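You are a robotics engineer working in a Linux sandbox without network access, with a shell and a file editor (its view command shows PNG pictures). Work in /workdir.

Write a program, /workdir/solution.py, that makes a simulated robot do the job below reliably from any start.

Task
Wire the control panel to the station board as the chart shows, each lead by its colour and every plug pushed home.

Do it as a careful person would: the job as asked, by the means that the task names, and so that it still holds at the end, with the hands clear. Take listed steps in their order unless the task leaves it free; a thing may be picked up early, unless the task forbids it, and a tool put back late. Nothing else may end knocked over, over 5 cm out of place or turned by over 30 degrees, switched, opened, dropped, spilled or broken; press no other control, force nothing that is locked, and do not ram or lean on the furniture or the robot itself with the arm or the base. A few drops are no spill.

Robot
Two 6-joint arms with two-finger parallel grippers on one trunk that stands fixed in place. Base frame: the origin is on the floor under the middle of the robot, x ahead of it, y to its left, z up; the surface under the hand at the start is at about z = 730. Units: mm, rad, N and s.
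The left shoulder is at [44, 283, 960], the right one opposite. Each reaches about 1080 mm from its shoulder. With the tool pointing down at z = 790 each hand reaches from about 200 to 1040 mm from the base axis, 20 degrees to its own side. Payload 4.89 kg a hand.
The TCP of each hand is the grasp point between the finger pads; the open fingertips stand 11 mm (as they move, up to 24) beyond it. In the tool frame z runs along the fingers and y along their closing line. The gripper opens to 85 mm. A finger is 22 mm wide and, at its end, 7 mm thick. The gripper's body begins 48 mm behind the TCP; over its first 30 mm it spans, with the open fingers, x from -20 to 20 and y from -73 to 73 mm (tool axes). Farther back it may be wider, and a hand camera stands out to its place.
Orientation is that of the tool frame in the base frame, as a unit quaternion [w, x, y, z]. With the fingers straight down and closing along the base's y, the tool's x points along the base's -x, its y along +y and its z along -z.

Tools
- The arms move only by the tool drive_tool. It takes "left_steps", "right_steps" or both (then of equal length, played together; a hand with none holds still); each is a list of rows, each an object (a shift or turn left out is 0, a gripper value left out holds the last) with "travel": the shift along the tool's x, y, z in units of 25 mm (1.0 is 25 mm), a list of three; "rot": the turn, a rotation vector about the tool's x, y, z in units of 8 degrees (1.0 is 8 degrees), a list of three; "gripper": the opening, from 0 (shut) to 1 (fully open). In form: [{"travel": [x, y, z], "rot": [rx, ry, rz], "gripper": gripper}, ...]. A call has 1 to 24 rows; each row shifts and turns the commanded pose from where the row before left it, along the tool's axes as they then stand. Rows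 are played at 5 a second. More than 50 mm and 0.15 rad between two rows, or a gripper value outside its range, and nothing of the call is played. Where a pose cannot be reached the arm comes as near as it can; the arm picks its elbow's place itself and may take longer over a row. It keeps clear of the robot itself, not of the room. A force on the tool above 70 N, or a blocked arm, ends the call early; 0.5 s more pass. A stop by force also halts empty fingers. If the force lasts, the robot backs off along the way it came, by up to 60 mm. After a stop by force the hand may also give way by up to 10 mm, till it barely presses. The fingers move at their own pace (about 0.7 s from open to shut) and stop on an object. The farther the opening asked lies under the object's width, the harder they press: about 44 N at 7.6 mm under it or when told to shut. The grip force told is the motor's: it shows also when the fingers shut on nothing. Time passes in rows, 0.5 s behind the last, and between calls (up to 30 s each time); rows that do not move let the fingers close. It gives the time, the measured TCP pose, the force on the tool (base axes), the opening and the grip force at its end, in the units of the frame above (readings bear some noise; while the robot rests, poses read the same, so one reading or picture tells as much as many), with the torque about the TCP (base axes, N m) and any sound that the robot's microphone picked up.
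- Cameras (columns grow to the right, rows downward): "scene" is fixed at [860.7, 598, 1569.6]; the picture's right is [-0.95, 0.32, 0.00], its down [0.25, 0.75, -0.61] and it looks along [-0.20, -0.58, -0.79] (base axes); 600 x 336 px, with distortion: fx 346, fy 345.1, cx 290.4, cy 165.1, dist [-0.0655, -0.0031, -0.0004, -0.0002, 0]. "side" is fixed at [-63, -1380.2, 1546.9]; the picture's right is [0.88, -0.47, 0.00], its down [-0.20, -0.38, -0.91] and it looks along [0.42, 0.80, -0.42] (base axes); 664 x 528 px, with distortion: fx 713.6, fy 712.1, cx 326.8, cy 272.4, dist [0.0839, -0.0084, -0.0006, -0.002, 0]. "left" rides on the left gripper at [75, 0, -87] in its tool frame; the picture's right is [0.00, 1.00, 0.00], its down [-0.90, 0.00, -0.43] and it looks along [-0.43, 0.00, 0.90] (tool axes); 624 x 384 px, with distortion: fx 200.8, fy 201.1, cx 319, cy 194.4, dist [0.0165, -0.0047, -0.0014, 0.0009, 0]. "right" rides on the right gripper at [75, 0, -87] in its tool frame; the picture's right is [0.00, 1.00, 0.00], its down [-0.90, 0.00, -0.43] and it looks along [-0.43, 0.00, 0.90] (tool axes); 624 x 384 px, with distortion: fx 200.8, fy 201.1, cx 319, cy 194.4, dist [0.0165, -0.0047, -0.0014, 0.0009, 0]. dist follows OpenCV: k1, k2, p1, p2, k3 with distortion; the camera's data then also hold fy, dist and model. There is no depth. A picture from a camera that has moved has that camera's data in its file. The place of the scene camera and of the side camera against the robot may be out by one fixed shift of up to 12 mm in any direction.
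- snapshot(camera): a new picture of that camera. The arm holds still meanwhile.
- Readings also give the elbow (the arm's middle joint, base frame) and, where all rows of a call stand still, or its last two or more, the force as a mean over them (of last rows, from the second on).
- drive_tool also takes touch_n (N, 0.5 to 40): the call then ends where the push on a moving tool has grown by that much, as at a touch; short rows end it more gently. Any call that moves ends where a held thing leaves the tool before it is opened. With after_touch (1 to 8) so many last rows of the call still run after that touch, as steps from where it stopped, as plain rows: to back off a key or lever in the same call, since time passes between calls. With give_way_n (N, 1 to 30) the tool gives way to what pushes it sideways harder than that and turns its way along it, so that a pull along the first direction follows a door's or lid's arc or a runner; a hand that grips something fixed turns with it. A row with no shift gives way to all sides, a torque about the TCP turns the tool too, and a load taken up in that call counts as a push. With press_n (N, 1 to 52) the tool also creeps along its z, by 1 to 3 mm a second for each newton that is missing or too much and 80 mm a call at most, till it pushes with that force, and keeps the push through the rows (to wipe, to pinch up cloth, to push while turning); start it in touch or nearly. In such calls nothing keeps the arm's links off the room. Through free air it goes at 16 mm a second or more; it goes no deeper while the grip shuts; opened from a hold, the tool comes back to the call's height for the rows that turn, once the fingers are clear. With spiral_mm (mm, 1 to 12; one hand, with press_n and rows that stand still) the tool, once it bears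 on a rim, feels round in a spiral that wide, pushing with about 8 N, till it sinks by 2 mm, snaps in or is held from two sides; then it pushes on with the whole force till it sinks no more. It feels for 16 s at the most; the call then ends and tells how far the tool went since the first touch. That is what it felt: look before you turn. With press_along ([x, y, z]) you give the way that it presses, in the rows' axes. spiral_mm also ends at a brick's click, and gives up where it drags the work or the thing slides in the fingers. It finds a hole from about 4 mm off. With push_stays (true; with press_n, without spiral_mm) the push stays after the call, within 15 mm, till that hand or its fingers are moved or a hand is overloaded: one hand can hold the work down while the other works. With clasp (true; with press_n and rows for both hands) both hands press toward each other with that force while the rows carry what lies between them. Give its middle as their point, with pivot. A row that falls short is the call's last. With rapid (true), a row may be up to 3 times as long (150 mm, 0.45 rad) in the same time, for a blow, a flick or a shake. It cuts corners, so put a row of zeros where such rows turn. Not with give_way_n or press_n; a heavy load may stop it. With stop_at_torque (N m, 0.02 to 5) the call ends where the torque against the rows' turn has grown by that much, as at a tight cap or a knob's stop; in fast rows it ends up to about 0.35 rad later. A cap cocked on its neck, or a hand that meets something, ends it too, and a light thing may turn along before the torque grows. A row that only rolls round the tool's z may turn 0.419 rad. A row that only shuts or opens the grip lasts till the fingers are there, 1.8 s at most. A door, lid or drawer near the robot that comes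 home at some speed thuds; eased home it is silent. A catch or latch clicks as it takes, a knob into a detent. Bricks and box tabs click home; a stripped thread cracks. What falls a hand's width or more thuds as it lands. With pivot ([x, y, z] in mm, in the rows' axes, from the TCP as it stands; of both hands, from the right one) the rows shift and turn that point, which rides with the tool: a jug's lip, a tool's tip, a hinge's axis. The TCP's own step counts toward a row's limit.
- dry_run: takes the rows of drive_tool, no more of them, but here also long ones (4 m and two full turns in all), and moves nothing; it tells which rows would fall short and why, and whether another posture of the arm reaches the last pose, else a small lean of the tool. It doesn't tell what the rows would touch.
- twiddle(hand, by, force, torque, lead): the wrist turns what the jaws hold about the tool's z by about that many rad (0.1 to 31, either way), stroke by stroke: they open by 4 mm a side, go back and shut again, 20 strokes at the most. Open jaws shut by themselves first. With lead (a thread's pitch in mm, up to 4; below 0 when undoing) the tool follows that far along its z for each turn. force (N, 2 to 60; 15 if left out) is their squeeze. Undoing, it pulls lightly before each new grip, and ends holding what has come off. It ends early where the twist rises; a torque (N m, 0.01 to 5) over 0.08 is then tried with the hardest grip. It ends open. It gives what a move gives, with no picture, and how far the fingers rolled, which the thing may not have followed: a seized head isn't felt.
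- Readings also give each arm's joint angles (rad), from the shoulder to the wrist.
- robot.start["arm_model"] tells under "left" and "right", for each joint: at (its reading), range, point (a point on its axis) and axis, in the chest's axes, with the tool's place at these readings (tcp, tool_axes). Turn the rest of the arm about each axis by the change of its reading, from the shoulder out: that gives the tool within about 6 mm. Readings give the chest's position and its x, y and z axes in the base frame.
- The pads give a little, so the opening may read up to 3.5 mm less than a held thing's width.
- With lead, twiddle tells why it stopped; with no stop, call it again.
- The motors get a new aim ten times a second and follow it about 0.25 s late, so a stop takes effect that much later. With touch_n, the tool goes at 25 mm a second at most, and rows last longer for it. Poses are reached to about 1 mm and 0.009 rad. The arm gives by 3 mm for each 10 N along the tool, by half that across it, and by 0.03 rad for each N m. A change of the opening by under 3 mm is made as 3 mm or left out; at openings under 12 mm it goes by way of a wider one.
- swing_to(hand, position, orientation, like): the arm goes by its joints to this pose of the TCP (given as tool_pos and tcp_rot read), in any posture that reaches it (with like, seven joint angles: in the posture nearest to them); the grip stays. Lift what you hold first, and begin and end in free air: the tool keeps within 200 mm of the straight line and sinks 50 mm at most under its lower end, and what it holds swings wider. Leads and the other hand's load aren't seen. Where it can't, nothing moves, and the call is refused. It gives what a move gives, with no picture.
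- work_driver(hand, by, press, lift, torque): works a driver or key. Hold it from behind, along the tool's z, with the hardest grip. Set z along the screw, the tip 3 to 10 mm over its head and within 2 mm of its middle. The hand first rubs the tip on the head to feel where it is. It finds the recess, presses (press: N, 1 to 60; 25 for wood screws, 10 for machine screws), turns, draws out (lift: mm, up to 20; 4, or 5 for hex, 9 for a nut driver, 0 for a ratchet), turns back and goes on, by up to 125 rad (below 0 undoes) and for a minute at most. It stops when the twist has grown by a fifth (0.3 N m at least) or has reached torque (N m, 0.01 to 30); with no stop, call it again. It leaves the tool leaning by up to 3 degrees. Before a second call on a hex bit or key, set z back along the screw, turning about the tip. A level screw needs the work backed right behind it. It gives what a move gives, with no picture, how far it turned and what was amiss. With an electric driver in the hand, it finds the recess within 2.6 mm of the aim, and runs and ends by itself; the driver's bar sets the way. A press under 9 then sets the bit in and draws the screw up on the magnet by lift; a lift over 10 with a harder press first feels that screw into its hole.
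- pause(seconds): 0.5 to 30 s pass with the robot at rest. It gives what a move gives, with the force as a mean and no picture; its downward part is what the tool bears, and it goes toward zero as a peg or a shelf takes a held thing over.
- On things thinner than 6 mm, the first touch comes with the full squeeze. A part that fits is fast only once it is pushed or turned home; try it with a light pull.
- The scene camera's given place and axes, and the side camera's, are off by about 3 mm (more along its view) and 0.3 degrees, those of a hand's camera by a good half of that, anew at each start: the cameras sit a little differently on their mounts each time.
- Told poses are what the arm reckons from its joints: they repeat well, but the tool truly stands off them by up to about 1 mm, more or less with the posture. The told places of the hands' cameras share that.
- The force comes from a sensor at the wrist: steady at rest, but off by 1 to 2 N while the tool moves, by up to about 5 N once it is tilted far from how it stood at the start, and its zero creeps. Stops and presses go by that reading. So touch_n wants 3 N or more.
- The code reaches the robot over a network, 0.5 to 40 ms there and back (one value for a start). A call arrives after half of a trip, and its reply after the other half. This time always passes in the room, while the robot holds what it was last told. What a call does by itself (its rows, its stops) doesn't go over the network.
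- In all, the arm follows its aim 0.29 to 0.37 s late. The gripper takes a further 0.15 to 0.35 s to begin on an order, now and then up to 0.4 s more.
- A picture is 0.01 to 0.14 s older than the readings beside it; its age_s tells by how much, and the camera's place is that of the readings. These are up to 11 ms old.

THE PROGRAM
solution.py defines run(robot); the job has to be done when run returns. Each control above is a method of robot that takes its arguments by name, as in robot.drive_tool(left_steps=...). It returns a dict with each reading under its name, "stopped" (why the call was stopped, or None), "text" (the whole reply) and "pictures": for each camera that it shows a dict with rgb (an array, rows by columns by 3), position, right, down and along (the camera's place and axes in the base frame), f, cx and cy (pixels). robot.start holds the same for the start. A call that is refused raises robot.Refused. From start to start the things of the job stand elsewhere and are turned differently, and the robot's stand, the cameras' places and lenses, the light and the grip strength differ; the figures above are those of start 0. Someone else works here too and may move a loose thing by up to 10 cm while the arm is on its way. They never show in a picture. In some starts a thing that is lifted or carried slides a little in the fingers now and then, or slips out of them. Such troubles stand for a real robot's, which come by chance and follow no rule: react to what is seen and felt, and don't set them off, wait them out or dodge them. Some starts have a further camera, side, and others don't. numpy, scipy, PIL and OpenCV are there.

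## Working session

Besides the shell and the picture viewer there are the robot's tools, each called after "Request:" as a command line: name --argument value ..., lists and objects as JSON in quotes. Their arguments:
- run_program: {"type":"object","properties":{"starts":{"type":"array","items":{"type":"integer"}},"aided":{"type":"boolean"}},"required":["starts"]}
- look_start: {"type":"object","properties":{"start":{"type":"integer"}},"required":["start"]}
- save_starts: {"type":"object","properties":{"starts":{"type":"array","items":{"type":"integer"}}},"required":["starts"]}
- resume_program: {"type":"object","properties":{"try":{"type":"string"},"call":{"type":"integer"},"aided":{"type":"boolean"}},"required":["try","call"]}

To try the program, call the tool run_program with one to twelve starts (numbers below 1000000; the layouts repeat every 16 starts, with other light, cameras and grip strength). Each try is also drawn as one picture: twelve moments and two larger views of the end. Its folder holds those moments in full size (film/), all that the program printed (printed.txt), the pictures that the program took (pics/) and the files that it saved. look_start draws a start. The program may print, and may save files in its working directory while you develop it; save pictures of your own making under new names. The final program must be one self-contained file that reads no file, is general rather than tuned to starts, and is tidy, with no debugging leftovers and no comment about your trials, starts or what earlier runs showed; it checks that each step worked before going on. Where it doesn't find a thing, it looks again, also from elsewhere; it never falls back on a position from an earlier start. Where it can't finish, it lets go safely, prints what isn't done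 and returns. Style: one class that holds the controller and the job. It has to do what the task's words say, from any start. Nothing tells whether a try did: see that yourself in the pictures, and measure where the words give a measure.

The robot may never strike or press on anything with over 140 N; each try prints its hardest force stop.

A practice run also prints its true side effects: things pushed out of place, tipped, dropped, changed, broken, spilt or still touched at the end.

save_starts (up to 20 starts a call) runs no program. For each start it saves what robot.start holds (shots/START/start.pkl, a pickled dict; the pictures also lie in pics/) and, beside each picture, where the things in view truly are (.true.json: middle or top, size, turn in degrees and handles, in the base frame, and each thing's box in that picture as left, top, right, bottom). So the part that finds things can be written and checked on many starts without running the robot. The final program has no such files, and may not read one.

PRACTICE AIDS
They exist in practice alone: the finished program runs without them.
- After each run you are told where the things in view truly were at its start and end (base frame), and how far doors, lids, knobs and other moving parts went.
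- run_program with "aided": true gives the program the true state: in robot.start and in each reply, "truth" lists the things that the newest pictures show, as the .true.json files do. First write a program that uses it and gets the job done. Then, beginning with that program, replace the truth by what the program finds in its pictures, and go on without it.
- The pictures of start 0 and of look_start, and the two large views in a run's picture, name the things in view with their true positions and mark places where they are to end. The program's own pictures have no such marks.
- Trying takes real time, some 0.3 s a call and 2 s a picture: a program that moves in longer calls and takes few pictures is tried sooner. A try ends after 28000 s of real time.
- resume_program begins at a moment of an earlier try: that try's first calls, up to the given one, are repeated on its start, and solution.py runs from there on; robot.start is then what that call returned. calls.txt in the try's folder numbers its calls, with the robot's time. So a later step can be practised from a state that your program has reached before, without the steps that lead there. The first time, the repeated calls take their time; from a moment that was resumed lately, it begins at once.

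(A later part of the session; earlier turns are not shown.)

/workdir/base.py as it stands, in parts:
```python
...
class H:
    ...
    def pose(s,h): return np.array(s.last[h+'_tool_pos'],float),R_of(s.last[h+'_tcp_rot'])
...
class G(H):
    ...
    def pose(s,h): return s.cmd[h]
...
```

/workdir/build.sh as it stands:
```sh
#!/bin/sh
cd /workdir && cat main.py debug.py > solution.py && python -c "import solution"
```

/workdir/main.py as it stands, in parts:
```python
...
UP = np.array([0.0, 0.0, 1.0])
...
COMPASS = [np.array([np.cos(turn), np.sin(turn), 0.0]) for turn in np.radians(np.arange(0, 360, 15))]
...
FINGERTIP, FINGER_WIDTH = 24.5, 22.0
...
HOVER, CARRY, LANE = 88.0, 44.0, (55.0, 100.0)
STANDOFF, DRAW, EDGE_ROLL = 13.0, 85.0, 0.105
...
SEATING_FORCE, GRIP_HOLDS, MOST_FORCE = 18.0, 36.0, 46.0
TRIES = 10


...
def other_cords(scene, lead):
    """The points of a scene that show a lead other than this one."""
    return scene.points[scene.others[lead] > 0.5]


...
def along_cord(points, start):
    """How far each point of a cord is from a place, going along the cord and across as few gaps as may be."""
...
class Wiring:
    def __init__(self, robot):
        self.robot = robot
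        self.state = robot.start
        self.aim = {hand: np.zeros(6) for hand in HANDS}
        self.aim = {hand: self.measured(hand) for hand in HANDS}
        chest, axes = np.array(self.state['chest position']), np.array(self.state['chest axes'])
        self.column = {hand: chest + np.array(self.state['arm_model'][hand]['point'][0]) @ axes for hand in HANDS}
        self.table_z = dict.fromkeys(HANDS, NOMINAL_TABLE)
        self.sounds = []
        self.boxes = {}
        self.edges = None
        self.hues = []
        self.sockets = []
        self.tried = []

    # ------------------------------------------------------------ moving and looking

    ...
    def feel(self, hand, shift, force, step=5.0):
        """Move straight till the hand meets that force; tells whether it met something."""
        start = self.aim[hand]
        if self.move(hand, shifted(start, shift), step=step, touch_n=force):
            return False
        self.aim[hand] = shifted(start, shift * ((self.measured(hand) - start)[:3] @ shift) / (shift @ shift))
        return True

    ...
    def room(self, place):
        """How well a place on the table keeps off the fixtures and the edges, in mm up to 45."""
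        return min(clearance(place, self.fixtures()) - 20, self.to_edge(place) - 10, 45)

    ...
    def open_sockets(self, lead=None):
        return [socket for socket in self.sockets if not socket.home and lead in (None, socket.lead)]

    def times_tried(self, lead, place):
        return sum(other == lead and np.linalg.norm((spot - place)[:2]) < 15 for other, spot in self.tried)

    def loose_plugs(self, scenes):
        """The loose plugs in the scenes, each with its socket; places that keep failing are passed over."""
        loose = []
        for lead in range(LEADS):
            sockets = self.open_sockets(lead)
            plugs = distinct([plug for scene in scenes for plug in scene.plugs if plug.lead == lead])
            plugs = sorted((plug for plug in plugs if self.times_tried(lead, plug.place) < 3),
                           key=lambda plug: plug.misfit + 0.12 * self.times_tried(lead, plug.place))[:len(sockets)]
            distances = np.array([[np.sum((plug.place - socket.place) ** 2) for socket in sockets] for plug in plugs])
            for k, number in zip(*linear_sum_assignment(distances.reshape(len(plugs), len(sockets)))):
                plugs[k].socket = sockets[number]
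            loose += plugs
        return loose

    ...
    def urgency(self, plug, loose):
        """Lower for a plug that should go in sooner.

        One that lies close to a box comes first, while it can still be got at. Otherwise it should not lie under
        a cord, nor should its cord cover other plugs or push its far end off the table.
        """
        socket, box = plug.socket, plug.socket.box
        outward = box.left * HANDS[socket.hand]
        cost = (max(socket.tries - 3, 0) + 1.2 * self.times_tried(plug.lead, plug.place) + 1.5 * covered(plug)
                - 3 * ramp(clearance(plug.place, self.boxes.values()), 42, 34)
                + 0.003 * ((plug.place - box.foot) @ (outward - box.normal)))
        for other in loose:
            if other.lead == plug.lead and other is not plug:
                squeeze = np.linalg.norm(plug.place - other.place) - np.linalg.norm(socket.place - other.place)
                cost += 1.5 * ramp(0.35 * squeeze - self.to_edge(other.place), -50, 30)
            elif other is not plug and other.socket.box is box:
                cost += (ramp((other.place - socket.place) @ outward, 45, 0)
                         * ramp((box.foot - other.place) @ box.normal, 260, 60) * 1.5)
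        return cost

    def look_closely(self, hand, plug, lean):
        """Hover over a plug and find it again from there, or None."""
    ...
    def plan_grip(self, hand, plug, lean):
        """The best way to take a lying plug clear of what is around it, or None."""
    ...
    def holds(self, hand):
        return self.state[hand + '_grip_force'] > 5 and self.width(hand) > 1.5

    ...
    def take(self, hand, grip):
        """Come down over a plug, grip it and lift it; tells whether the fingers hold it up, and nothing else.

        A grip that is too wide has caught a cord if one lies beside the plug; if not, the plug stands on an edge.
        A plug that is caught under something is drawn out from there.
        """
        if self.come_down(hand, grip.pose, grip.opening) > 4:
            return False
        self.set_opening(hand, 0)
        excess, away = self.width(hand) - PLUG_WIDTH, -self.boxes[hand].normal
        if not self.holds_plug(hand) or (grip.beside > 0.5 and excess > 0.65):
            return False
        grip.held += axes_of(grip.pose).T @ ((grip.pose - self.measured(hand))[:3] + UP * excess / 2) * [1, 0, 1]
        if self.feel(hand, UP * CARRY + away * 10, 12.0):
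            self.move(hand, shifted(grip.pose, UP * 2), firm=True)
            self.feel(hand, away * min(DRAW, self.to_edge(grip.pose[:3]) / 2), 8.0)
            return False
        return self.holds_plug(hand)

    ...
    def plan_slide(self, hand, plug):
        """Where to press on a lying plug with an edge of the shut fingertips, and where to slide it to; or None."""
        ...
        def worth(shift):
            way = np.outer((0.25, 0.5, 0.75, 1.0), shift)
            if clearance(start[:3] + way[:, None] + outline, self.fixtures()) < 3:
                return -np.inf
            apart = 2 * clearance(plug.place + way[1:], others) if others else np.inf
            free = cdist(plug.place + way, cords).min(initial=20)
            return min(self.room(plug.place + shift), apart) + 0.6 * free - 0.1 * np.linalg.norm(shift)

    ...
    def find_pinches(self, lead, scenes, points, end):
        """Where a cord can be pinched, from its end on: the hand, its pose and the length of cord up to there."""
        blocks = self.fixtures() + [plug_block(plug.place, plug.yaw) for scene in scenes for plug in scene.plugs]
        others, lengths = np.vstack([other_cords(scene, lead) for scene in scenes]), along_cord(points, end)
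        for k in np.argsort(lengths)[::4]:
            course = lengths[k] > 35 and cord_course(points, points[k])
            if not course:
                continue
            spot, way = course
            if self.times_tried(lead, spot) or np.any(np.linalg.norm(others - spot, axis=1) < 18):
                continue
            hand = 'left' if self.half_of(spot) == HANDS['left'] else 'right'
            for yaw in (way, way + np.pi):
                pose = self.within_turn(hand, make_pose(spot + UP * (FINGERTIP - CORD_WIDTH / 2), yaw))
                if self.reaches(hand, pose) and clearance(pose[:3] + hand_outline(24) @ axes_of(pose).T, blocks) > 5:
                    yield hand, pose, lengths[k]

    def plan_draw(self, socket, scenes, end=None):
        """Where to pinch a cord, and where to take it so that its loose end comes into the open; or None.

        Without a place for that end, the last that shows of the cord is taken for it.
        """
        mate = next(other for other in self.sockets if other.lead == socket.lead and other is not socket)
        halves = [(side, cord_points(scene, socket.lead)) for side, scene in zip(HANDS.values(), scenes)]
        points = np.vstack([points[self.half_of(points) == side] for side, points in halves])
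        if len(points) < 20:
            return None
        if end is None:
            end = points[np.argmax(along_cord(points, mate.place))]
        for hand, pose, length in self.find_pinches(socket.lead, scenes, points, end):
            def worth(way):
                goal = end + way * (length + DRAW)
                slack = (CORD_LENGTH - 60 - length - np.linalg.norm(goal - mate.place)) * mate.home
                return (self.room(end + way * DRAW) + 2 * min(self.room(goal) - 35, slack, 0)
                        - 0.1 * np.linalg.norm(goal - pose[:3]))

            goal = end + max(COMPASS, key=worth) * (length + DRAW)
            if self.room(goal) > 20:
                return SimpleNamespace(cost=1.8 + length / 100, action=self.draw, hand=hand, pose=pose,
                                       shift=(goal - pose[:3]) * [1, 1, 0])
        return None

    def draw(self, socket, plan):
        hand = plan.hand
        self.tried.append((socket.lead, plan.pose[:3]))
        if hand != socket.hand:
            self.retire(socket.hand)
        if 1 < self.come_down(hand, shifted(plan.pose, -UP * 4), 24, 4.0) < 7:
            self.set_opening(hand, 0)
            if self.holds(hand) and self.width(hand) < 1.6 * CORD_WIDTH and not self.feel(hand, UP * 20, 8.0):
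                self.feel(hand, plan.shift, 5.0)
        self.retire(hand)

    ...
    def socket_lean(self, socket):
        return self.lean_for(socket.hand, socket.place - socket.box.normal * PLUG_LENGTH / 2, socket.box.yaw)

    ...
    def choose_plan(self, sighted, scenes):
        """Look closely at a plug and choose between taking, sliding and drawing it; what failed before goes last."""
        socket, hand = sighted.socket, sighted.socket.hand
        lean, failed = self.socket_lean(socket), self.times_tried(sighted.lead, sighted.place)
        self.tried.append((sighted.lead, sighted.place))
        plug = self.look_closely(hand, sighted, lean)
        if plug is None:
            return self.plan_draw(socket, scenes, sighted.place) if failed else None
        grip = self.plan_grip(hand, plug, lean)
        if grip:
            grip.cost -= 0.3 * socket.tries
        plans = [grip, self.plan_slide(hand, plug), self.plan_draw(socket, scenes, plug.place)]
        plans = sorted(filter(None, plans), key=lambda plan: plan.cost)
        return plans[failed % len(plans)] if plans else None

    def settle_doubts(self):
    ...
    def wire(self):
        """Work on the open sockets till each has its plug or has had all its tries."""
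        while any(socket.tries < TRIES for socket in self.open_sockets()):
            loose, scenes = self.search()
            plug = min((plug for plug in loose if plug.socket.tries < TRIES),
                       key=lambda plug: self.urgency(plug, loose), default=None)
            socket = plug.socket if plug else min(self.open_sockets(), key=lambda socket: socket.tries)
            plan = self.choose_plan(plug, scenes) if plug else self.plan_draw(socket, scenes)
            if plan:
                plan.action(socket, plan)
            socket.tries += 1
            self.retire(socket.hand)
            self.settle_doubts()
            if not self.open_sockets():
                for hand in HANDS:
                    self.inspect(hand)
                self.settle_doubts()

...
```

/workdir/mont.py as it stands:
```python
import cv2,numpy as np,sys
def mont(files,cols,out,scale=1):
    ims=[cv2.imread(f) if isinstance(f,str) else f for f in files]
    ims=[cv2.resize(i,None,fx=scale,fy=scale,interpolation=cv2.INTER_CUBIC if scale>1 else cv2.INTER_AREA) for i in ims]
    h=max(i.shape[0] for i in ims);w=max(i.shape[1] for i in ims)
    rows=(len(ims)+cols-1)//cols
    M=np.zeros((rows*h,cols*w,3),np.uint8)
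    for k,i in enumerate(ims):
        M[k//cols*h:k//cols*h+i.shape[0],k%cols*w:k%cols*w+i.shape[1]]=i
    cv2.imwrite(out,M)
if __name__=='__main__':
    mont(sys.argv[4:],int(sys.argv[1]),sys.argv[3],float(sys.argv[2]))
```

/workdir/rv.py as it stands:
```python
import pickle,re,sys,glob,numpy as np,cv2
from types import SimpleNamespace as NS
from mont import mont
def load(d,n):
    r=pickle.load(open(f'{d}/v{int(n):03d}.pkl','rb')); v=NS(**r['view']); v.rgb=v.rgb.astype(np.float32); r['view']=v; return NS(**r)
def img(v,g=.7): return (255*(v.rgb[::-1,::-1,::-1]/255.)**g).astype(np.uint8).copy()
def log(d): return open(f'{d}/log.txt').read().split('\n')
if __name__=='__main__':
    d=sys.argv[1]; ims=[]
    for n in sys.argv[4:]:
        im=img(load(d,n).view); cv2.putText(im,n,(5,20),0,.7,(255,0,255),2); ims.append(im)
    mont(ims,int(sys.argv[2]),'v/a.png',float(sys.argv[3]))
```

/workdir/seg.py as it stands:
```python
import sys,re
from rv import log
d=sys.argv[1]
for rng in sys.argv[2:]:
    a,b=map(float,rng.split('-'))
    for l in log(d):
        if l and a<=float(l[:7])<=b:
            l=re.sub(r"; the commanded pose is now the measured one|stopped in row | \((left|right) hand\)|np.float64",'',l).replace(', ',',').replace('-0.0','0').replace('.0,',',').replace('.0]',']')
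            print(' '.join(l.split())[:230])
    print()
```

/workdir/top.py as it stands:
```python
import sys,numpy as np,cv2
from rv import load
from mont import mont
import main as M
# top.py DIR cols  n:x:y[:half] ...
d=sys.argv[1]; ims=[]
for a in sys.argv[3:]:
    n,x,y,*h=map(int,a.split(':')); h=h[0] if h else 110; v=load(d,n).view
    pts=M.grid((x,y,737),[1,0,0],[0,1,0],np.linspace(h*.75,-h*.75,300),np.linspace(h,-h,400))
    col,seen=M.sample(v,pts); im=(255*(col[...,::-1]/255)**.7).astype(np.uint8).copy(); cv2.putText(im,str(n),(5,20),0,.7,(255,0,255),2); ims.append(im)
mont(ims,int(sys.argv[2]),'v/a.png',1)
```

View /workdir/runs/024_start139/film.png

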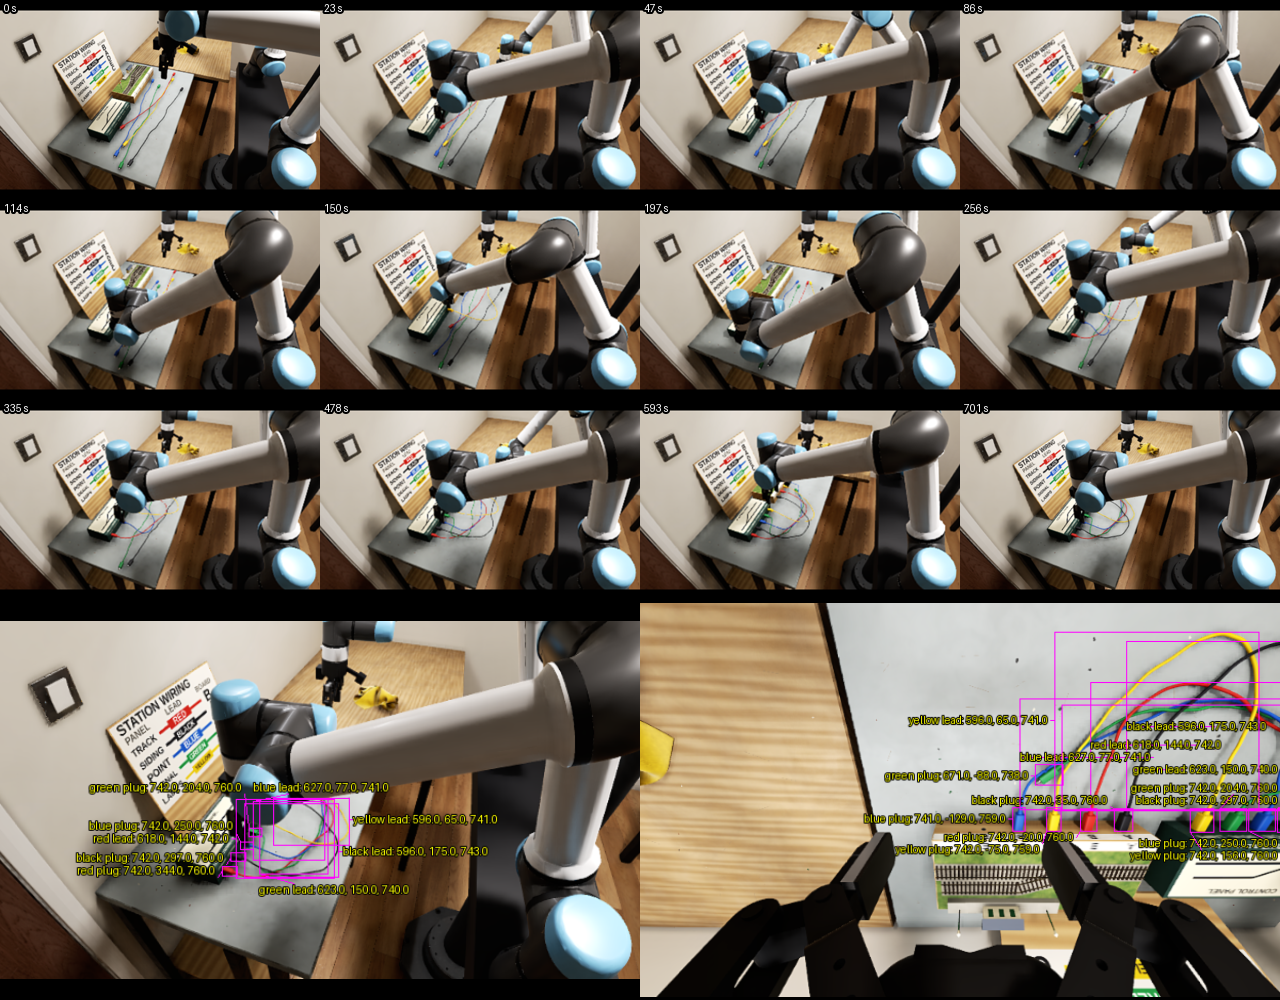

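```bash
cd /workdir && python seg.py runs/024_start139 505-606; grep -n "LOOSE" runs/024_start139/log.txt | cut -c1-250
```

```text
505.3 c252 r 3 [] [737,35.5,780.2] [0,0,-1] F [-10.2,0.7,2.3] w 14.0 ['heard: snap']
506.6 c253 r 3 [] [737.5,35.3,780.3] [0,0,-1] F [-15.2,-1.6,3.5] w 14.0
507.8 c254 r 3 [] [737.6,35.3,780.4] [0,0,-1] F [-22.2,-3,5.2] w 14.0
508.8 c255 r 2 [] [737.3,35.2,780] [0,0,0] F [3.2,2.3,-1.1] w 14.0
508.8 c255 PUSH True
510.0 c256 r 1 [] [736.1,34.9,779.9] [0,0,0] F [1,0.4,0.2] w 26.0
510.0 c256 RESULT black board True c0.0 p1 f14 [-3.6,-0.2,0.2]
511.0 c257 r 2 [] [737.2,35.1,817.4] [0,0,0] F [1.4,-0.6,0.3] w 26.0
513.5 c258 r 9 [] [645.9,-211.1,959.9] [0,0,0] F [0.7,-0.1,0.1] w 85.1
513.5 c259 look 47 left
513.5 c260 look 48 right
515.5 c261 l 5 [] [685.9,208.4,929.2] [0,0,0] F [-0.2,0.4,0.2] w 85.1
515.5 c262 look 49 left
517.5 c263 l 5 [] [646,338.6,960] [0,0,0] F [-0.3,0.3,0.5] w 85.1
517.5 c263 LOOSE 1/1 greR(664,-94,-81,0.19)
517.5 c263 NOTE search 3 1/1
517.5 c263 WIRE green board
520.7 c264 r 13 [] [665.5,-104.5,817.7] [-81,0,0] F [1.1,-0.5,0.6] w 30.5
520.7 c265 look 50 right
520.7 c265 GRIP [666,-87.5,736.9] -80.5 0.16 (0.5,[665.3,-83.6,759.4],[-80.5,0,0],30,[-4,0,22.5])
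522.0 c266 r 2 [] [665.2,-83.8,817.8] [-80,0,0] F [0.9,-0.7,1.1] w 30.5
525.2 c267 r 13 ['touch_n'] [665.8,-84.2,760.8] [-80,0,0] F [3.2,-0.9,5.2] w 30.8
526.4 c268 r 1 [] [665.1,-83.6,760.1] [-80,0,0] F [3.1,-0.8,4.1] w 13.7
529.3 c269 r 11 ['touch_n'] [657.3,-84.7,802.1] [-80,0,0] F [8.9,-3.5,-4.2] w 14.8
533.8 c270 r 21 ['touch_n'] [664.8,-106.6,803] [0,0,0] F [0.9,-0.5,0.3] w 14.3 ["15: the force on the tool changed by as much as was asked; the commanded pose now lies on the row's line,as far along as the tool got"]
538.1 c271 r 15 ['touch_n'] [664.9,-83.3,803.2] [-80,0,0] F [2.8,-0.8,-0.4] w 14.3
538.1 c271 RESULT green board False c0.5 SNAG12
541.0 c272 r 11 ['touch_n'] [665.4,-83.3,759.5] [-80,0,0] F [1.7,-1.2,4.7] w 14.0
542.8 c273 r 1 [] [665.3,-83.4,759.8] [-80,0,0] F [0.5,0.5,-0.2] w 26.0
544.0 c274 r 3 [] [665.2,-83.3,817.2] [-80,0,0] F [0.7,0,0.7] w 26.0
547.2 c275 r 13 [] [646.7,-210.9,958.8] [0,0,0] F [0.7,0.9,-0.6] w 85.1
547.2 c276 look 51 left
547.2 c277 look 52 right
547.2 c277 LOOSE 1/1 greR(670,-90,-52,0.37)
547.2 c277 WIRE green board
550.2 c278 r 9 [] [675.9,-98,816.3] [-52,-1,0] F [1.5,-0.2,0.7] w 30.0
550.2 c279 look 53 right
550.2 c279 GRIP [671.1,-91.4,736.9] -47.0 0.01 (0.61,[668.4,-88.5,759.4],[-47,0,0],30,[-4,0,22.5])
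553.1 c280 r 9 [] [671.8,-89,817.7] [0,-6,0] F [1.6,-0.3,-0.1] w 0.0
556.2 c281 r 13 ['touch_n'] [671.4,-89.1,768.2] [0,-6,0] F [0.7,0.2,1.9] w 0.0 ["13: the force on the tool changed by as much as was asked; the commanded pose now lies on the row's line,as far along as the tool got"]
559.9 c282 r 15 ['press_n'] [630.8,-89.3,765] [0,-6,0] F [0.8,-0.9,0.5] w 0.0
559.9 c282 RESULT green board False c0.6 slide(-40,0)
561.1 c283 r 3 [] [630.4,-89.5,817.3] [0,-6,0] F [0.6,-0.3,-0.5] w 0.0
562.9 c284 r 6 [] [646.4,-211.5,959.9] [0,0,0] F [1.8,0,0.2] w 85.1
562.9 c285 look 54 left
562.9 c286 look 55 right
562.9 c286 LOOSE 1/1 greR(669,-88,-47,0.25)
562.9 c286 WIRE green board
565.8 c287 r 8 [] [676.3,-95.5,817.2] [-48,0,1] F [1,0.4,1.1] w 29.7
565.8 c288 look 56 right
565.8 c288 GRIP [670.2,-89.2,736.9] -42.1 0.02 (0.5,[667.2,-86.5,759.4],[-42.1,0,0],30,[-4,0,22.5])
565.8 c288 DRAW [666.6,269.6,754.1,2.1,0,0] [149.4,185.3,0]
568.5 c289 r 8 [] [647.3,-211.5,959.6] [0,0,0] F [0.8,0.5,1.1] w 85.1
572.8 c290 l 18 [] [666.7,269.8,817.1] [118,0,0] F [-0.7,0.6,0.9] w 24.1
576.3 c291 l 15 ['touch_n'] [666.5,270,753.7] [118,0,0] F [-0.4,0.4,1.8] w 24.1 ["15: the force on the tool changed by as much as was asked; the commanded pose now lies on the row's line,as far along as the tool got"]
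577.6 c292 l 1 [] [666.4,270,753.9] [118,0,0] F [-1.2,0.5,1.5] w 2.0
579.4 c293 l 6 ['touch_n'] [666.2,270,774] [118,0,0] F [-0.5,0.4,-0.1] w 2.0
581.4 c296 l 49 ['touch_n'] [683.1,288.8,773.7] [118,0,0] F [0.8,-3,-0.1] w 2.0 ["7: the force on the tool changed by as much as was asked; the commanded pose now lies on the row's line,as far along as the tool got"]
583.0 c297 l 5 ['touch_n'] [682.6,289,757.4] [118,0,0] F [-0.1,-2.3,1.7] w 2.0
584.2 c298 l 1 [] [682.3,289.7,757.3] [118,0,0] F [-1.7,-0.3,0.7] w 14.0
585.4 c299 l 3 [] [682.3,289.7,817.2] [118,0,0] F [-0.1,0.2,0] w 14.0
589.6 c300 l 18 [] [646.5,338.1,960.6] [0,0,0] F [-0.4,-0.1,-0.1] w 85.1
589.6 c300 RESULT green board False c0.5 draw
590.7 c301 r 2 [] [647.2,-211.7,959.5] [0,0,0] F [1.6,0.3,0.6] w 85.1
590.7 c302 look 57 left
590.7 c303 look 58 right
593.0 c304 l 5 [] [685.8,208.2,929.3] [0,0,0] F [-0.5,0.8,0.2] w 85.1
593.0 c305 look 59 left
594.9 c306 l 5 [] [645.7,338.9,959.3] [0,0,0] F [-0.5,0.3,0.6] w 85.1
596.5 c307 r 5 [] [686,-81.2,929.8] [0,0,0] F [1.7,0,0.9] w 85.1
596.5 c308 look 60 right
598.4 c309 r 5 [] [646.5,-211.9,959.9] [0,0,0] F [0.8,0.3,0.2] w 85.1
599.8 c310 l 4 [] [586.2,429.3,940] [0,0,0] F [-0.1,0.3,0] w 85.1
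599.8 c311 look 61 left
601.5 c312 l 4 [] [646.2,338.2,959.6] [0,0,0] F [-0.4,0.8,0.3] w 85.1
603.0 c313 r 4 [] [587.2,-301.6,940.2] [0,0,0] F [1.6,-0.1,1.1] w 85.1
603.0 c314 look 62 right
604.7 c315 r 4 [] [646.4,-211.1,959.6] [0,0,0] F [1.2,-0.6,0.9] w 85.1
604.7 c315 LOOSE 0/1
604.7 c315 NOTE search 6 0/1
604.7 c315 RESULT green board False blind
605.8 c316 r 2 [] [646.4,-211.4,959.5] [0,0,0] F [1.1,-1.4,0.5] w 85.1
605.8 c317 look 63 left
605.8 c318 look 64 right

49:  69.4 c42 LOOSE 10/10 redR(607,-310,-94,0.02) redL(738,267,65,0.03) blaL(607,441,80,0.02) blaR(512,-152,-98,0.12) bluL(689,420,89,0.01) bluR(729,-179,-85,0.04) greL(641,465,91,0.00) greR(668,-131,-92,0.06) yelL(674,357,74,0.03) yelR(598,-239,-97,
62:  89.1 c51 LOOSE 10/10 redR(610,-341,-94,0.03) redL(694,245,69,0.05) blaL(607,440,81,0.02) blaR(512,-153,-98,0.12) bluL(689,419,86,0.01) bluR(729,-179,-85,0.04) greL(641,465,91,0.01) greR(668,-131,-92,0.07) yelR(598,-239,-96,0.03) yelL(674,357,75,
75: 107.8 c60 LOOSE 10/10 redL(694,245,68,0.03) redR(610,-341,-94,0.04) blaL(607,439,81,0.01) blaR(512,-153,-98,0.12) bluL(689,419,86,0.01) bluR(694,-172,-99,0.02) greL(641,465,91,0.01) greR(668,-130,-92,0.09) yelR(598,-239,-95,0.02) yelL(674,357,75,
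101: 152.1 c81 LOOSE 9/9 redR(610,-340,-94,0.03) redL(694,246,67,0.04) blaL(607,440,80,0.01) blaR(512,-153,-98,0.08) bluR(694,-172,-99,0.01) bluL(695,418,77,0.02) greL(641,466,91,0.01) greR(668,-130,-92,0.04) yelR(602,-194,-92,0.01)
127: 191.9 c102 LOOSE 8/8 redR(621,-189,-90,0.02) blaL(607,440,80,0.04) blaR(512,-153,-98,0.10) bluR(694,-172,-99,0.01) bluL(695,419,77,0.03) greL(641,465,91,0.00) greR(668,-130,-92,0.04) yelR(601,-194,-61,0.01)
150: 233.8 c120 LOOSE 7/7 redR(621,-188,-89,0.01) blaL(607,440,80,0.03) blaR(512,-153,-98,0.10) bluR(697,-134,-94,0.01) greL(641,466,92,0.01) greR(668,-130,-91,0.05) yelR(601,-194,-60,0.01)
163: 251.6 c129 LOOSE 7/7 redR(641,-180,-83,0.00) blaL(607,439,80,0.02) blaR(512,-153,-98,0.11) bluR(697,-135,-96,0.00) greL(641,465,92,0.00) greR(668,-130,-91,0.05) yelR(600,-194,-61,0.01)
189: 294.6 c150 LOOSE 6/6 blaL(607,439,80,0.02) blaR(512,-153,-98,0.13) bluR(698,-139,-103,0.02) greL(641,466,92,0.00) greR(668,-130,-91,0.05) yelR(600,-194,-62,0.01)
215: 335.4 c171 LOOSE 5/5 blaL(607,439,80,0.02) blaR(511,-154,-98,0.08) bluR(698,-138,-103,0.02) greL(641,466,91,0.00) greR(667,-130,-91,0.05)
240: 382.3 c192 LOOSE 4/4 blaL(607,440,80,0.04) blaR(512,-153,-98,0.08) bluR(699,-139,-104,0.02) greR(664,-84,-81,0.31)
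269: 424.4 c216 LOOSE 3/3 blaL(607,440,80,0.04) blaR(512,-153,-98,0.13) greR(663,-89,-80,0.37)
298: 469.2 c239 LOOSE 2/2 blaR(521,-103,-95,0.06) greR(663,-87,-80,0.37)
328: 517.5 c263 LOOSE 1/1 greR(664,-94,-81,0.19)
347: 547.2 c277 LOOSE 1/1 greR(670,-90,-52,0.37)
360: 562.9 c286 LOOSE 1/1 greR(669,-88,-47,0.25)
392: 604.7 c315 LOOSE 0/1 
410: 619.8 c330 LOOSE 0/1 
428: 635.6 c345 LOOSE 0/1 
446: 653.1 c360 LOOSE 0/1 
464: 668.2 c375 LOOSE 0/1 
482: 683.5 c390 LOOSE 0/1 
500: 699.5 c405 LOOSE 0/1 
```

```bash
cd /workdir && grep -n "look" runs/024_start139/log.txt | awk '{print $2,$5,$6}' | tr '\n' ';' | cut -c1-1500; python top.py runs/024_start139 3 35:650:-60:160 38:650:-60:160 48:650:-60:160 50:665:-88:60 53:665:-88:60 56:665:-88:60 57:650:150:220 58:650:-60:160 60:650:-60:160
```

```text
3.9 1 left;6.5 2 left;17.2 3 right;28.2 4 left;29.6 5 left;46.6 6 right;48.0 7 right;66.5 8 left;69.4 9 left;69.4 10 right;74.0 11 left;89.1 12 left;89.1 13 right;94.0 14 right;107.8 15 left;107.8 16 right;112.4 17 left;152.1 18 left;152.1 19 right;156.8 20 left;191.9 21 left;191.9 22 right;196.5 23 left;233.8 24 left;233.8 25 right;238.7 26 right;251.6 27 left;251.6 28 right;256.3 29 right;294.6 30 left;294.6 31 right;298.6 32 right;335.4 33 left;335.4 34 right;339.9 35 left;382.3 36 left;382.3 37 right;387.3 38 right;420.0 39 left;420.0 40 right;422.3 41 left;427.7 42 left;464.7 43 left;464.7 44 right;467.1 45 left;472.9 46 right;513.5 47 left;513.5 48 right;515.5 49 left;520.7 50 right;547.2 51 left;547.2 52 right;550.2 53 right;562.9 54 left;562.9 55 right;565.8 56 right;590.7 57 left;590.7 58 right;593.0 59 left;596.5 60 right;599.8 61 left;603.0 62 right;605.8 63 left;605.8 64 right;608.0 65 left;611.5 66 right;614.9 67 left;618.2 68 right;620.9 69 left;620.9 70 right;623.2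 71 left;626.7 72 right;630.1 73 left;634.0 74 right;636.7 75 left;636.7 76 right;639.7 77 left;644.1 78 right;647.5 79 left;651.5 80 right;654.2 81 left;654.2 82 right;656.5 83 left;660.0 84 right;663.4 85 left;666.6 86 right;669.4 87 left;669.4 88 right;671.7 89 left;675.4 90 right;678.8 91 left;681.8 92 right;684.6 93 left;684.6 94 right;686.7 95 left;691.1 96 right;694.5 97 left;697.7 98 right;
```

View /workdir/v/a.png

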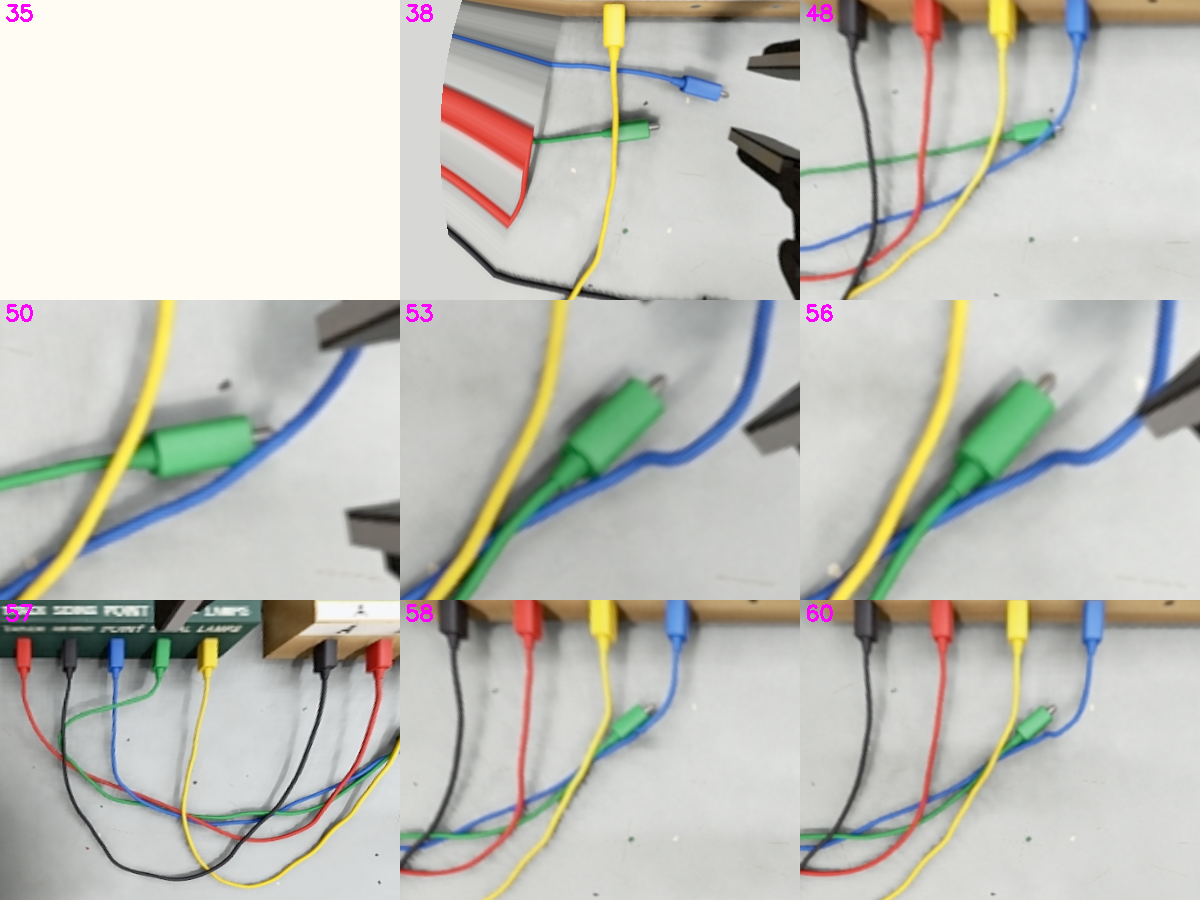

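```bash
cd /workdir && python seg.py runs/024_start141 66-74 288-330; grep -n "look" runs/024_start141/log.txt | awk '{print $2,$5,$6}' | tr '\n' ';' | cut -c1-700
```

```text
67.5 c40 l 10 [] [695.3,390.2,960.5] [0,0,0] F [0.2,0.1,0.2] w 85.1
67.5 c40 SURVEY table {'left': (730.1),'right': (730.4)} namespace(front=(-290.0),left=(251.0),right=(-622.0)) [2.3,-1,220.2,136.1,51]
67.5 c40 panel [806,299.3,730.2] 07 245.0 [806.1,395.3,759.4] [805.9,207.2,759.4]
67.5 c40 board [806.5,-43,730.2] 08 338.0 [806.7,84.6,759.1] [806.4,-135.7,759.1]
67.5 c40 [('red','panel',395.0),('black','panel',348.0),('blue','panel',301.0),('green','panel',254.0),('yellow','panel',207.0),('red','board',30.0),('black','board',85.0),('blue','board',-81.0),('green','board',-136.0),('yellow',
67.5 c41 look 9 left
67.5 c42 look 10 right
67.5 c42 LOOSE 10/10 redR(682,-86,-92,0.01) redL(702,516,88,0.01) blaL(619,479,84,0.09) blaR(605,325,95,0.21) bluR(758,-188,-88,0.04) bluL(751,412,88,0.05) greR(658,-267,-90,0.01) greL(589,327,98,0.02) yelR(599,-236,-101,0.01) yel
67.5 c42 WIRE black board
73.0 c43 r 15 [] [603.4,334.7,817.5] [96,0,6] F [0.1,-0.4,0.3] w 30.0
73.0 c44 look 11 right
73.0 c44 RESULT black board False noplan

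288.4 c150 r 9 [] [762.8,-146.1,818.1] [-57,0,0] F [-0.2,0.1,0.1] w 29.7
288.4 c151 look 29 right
288.4 c151 GRIP [758.6,-137.6,737.4] -58.8 0.01 (0.42,[754.6,-135.4,759.1],[-58.8,6,0],30,[-4,0,21.1])
290.1 c152 r 2 [] [754.7,-135.6,818] [-59,6,0] F [0.1,0.2,0.1] w 29.7
293.3 c153 r 13 ['touch_n'] [754.7,-135.6,759.2] [-59,6,0] F [0.1,-0.6,0.4] w 29.7
294.5 c154 r 1 [] [754.7,-135.6,759.2] [-59,6,0] F [0.5,0.1,0.6] w 14.5
296.9 c155 r 11 ['touch_n'] [744.6,-135.5,802.2] [-59,6,0] F [0.5,-0.4,-0.4] w 0.0 ['10: the held thing left the tool']
298.1 c156 r 3 [] [754.4,-135.6,761.5] [-59,6,0] F [-0.7,-0.6,1.7] w 0.0
302.5 c157 r 19 ['touch_n'] [669,-134.6,760.9] [-59,6,0] F [0.6,-0.2,0] w 0.0
302.5 c157 RESULT blue board False c0.4 SNAG12 SLIP takeX(w0)
303.7 c158 r 3 [] [668.7,-134.5,818.1] [-59,6,0] F [0.5,-0.3,-0.2] w 0.0
306.3 c159 r 10 [] [695.2,-163,960.4] [0,0,0] F [-0.1,0,-0.1] w 85.1
306.3 c160 look 30 left
306.3 c161 look 31 right
306.3 c161 LOOSE 5/5 blaL(620,479,84,0.08) blaR(571,-118,-89,0.22) bluR(772,-133,-55,0.04) greR(654,-221,-79,0.01) yelR(609,-195,-95,0.02)
306.3 c161 WIRE blue board
310.2 c162 r 9 [] [777.7,-141.7,818.5] [-56,0,0] F [-0.4,0.1,0.1] w 30.0
310.2 c163 look 32 right
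310.2 c163 GRIP [772.1,-132.9,737.4] -57.6 0.01 (1.84,[765.8,-132.2,760.9],[-57.6,12,0],30,[-4,0,22.8])
313.2 c164 r 9 [] [772,-130.6,818.3] [0,-6,0] F [0.1,-0.3,0.5] w 0.0
316.3 c165 r 13 ['touch_n'] [772,-130.6,768.7] [0,-6,0] F [-0.8,-0.1,1.3] w 0.0 ["13: the force on the tool changed by as much as was asked; the commanded pose now lies on the row's line,as far along as the tool got"]
319.9 c166 r 15 ['press_n'] [738.5,-111.1,769.2] [0,-6,0] F [2.2,-1.5,5.6] w 0.0
319.9 c166 RESULT blue board False c1.8 slide(-34,19)
321.1 c167 r 3 [] [736.9,-111.4,814.7] [0,-6,0] F [-0.1,0,-0.1] w 0.0
322.7 c168 r 5 [] [694.8,-162,958.6] [0,0,0] F [0.2,-0.1,-0.2] w 85.1
322.7 c169 look 33 left
322.7 c170 look 34 right
322.7 c170 LOOSE 5/5 blaL(620,479,84,0.08) blaR(572,-121,-88,0.21) bluR(744,-122,-72,0.04) greR(654,-221,-79,0.02) yelR(609,-195,-95,0.01)
322.7 c170 WIRE blue board
327.2 c171 r 12 [] [747.7,-132.2,817.9] [-72,0,0] F [0.2,0.1,0.9] w 30.4
327.2 c172 look 35 right
327.2 c172 GRIP [745.1,-122.1,737.4] -74.0 0.0 (0,[744,-118.3,756.9],[-74,0,0],30,[-4,0,19.5])
328.7 c173 r 2 [] [743.7,-118.7,817.8] [-74,0,0] F [0.1,-0.6,0.1] w 30.4

4.4 1 left;7.4 2 left;18.3 3 right;28.7 4 left;30.1 5 left;46.7 6 right;48.1 7 right;64.7 8 left;67.5 9 left;67.5 10 right;73.0 11 right;77.5 12 left;77.5 13 right;82.4 14 left;121.5 15 left;121.5 16 right;126.6 17 left;161.8 18 left;161.8 19 right;166.8 20 left;204.3 21 left;204.3 22 right;209.2 23 left;245.1 24 left;245.1 25 right;249.8 26 right;284.5 27 left;284.5 28 right;288.4 29 right;306.3 30 left;306.3 31 right;310.2 32 right;322.7 33 left;322.7 34 right;327.2 35 right;360.0 36 left;360.0 37 right;364.8 38 right;406.7 39 left;406.7 40 right;410.5 41 right;444.8 42 left;444.8 43 right;448.7 44 left;487.0 45 left;487.0 46 right;491.1 47 right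;531.5 48 left;534.8 49 right;
```

```bash
cd /workdir && cp main.py main_v5.py && python - <<'E'
s=open('main.py').read()
def rep(a,b):
    global s
    assert s.count(a)==1,(s.count(a),a)
    s=s.replace(a,b)
rep("TRIES = 10\n","TRIES = 12\n")
rep("""        self.tried = []
""","""        self.tried = []
        self.pinched = []
""")
rep("""    def times_tried(self, lead, place):
        return sum(other == lead and np.linalg.norm((spot - place)[:2]) < 15 for other, spot in self.tried)
""","""    def times_tried(self, plug, action=None):
        \"\"\"How often a plug was worked on at its present place, in any way or by one action.\"\"\"
        return sum(other.lead == plug.lead and np.linalg.norm(other.place - plug.place) < 15 and action in (None, done)
                   for other, done in self.tried)
""")
rep("""            plugs = sorted((plug for plug in plugs if self.times_tried(lead, plug.place) < 3),
                           key=lambda plug: plug.misfit + 0.12 * self.times_tried(lead, plug.place))[:len(sockets)]
""","""            plugs = sorted((plug for plug in plugs if self.times_tried(plug) < 4),
                           key=lambda plug: plug.misfit + 0.12 * self.times_tried(plug))[:len(sockets)]
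""")
rep("1.2 * self.times_tried(plug.lead, plug.place) +","1.2 * self.times_tried(plug) +")
rep("""        if self.feel(hand, UP * CARRY + away * 10, 12.0):
""","""        if self.feel(hand, UP * CARRY + away * 10, 12.0) and self.holds(hand):
""")
rep("""        others, lengths = np.vstack([other_cords(scene, lead) for scene in scenes]), along_cord(points, end)
""","""        others = np.vstack([other_cords(scene, lead) for scene in scenes] + self.pinched[-3:])
        lengths = along_cord(points, end)
""")
rep("""            if self.times_tried(lead, spot) or np.any(np.linalg.norm(others - spot, axis=1) < 18):
""","""            if np.any(np.linalg.norm(others - spot, axis=1) < 18):
""")
rep("""            goal = end + max(COMPASS, key=worth) * (length + DRAW)
            if self.room(goal) > 20:
""","""            best = max(COMPASS, key=worth)
            goal = end + best * (length + DRAW)
            if self.room(goal) > 20 and worth(best) > -30:
""")
rep("""        self.tried.append((socket.lead, plan.pose[:3]))
""","""        self.pinched.append(plan.pose[:3] - UP * FINGERTIP)
""")
rep("""        \"\"\"Look closely at a plug and choose between taking, sliding and drawing it; what failed before goes last.\"\"\"
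        socket, hand = sighted.socket, sighted.socket.hand
        lean, failed = self.socket_lean(socket), self.times_tried(sighted.lead, sighted.place)
        self.tried.append((sighted.lead, sighted.place))
        plug = self.look_closely(hand, sighted, lean)
        if plug is None:
            return self.plan_draw(socket, scenes, sighted.place) if failed else None
        grip = self.plan_grip(hand, plug, lean)
        if grip:
            grip.cost -= 0.3 * socket.tries
        plans = [grip, self.plan_slide(hand, plug), self.plan_draw(socket, scenes, plug.place)]
        plans = sorted(filter(None, plans), key=lambda plan: plan.cost)
        return plans[failed % len(plans)] if plans else None
""","""        \"\"\"Look closely at a plug and choose between taking, sliding and drawing it; what failed there costs more.\"\"\"
        socket, hand = sighted.socket, sighted.socket.hand
        lean = self.socket_lean(socket)
        plug = self.look_closely(hand, sighted, lean)
        if plug is None:
            plans = [self.times_tried(sighted) and self.plan_draw(socket, scenes, sighted.place)]
        else:
            plans = [self.plan_grip(hand, plug, lean), self.plan_slide(hand, plug),
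                     self.plan_draw(socket, scenes, plug.place)]

        def cost(plan):
            eagerness = 0.3 * socket.tries * (plan.action == self.plug_in)
            return plan.cost + 1.5 * self.times_tried(sighted, plan.action) - eagerness

        best = min(filter(None, plans), key=cost, default=None)
        self.tried.append((sighted, best and best.action))
        return best
""")
rep("""            socket = plug.socket if plug else min(self.open_sockets(), key=lambda socket: socket.tries)
            plan = self.choose_plan(plug, scenes) if plug else self.plan_draw(socket, scenes)
            if plan:
""","""            if plug:
                socket, plan = plug.socket, self.choose_plan(plug, scenes)
            else:
                socket = min(self.open_sockets(), key=lambda socket: socket.tries)
                plan, self.tried = self.plan_draw(socket, scenes), []
            if plan:
""")
rep("""        \"\"\"Work on the open sockets till each has its plug or has had all its tries.\"\"\"
""","""        \"\"\"Work on the open sockets till each has its plug or has had all its tries.

        Where no plug is left to work on, a cord is drawn to bring its end out, and all places count as untried again.
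        \"\"\"
""")
open('main.py','w').write(s)
E
awk 'length>120' main.py; ./build.sh; python -c "import solution"
```

```text
(no output)
```

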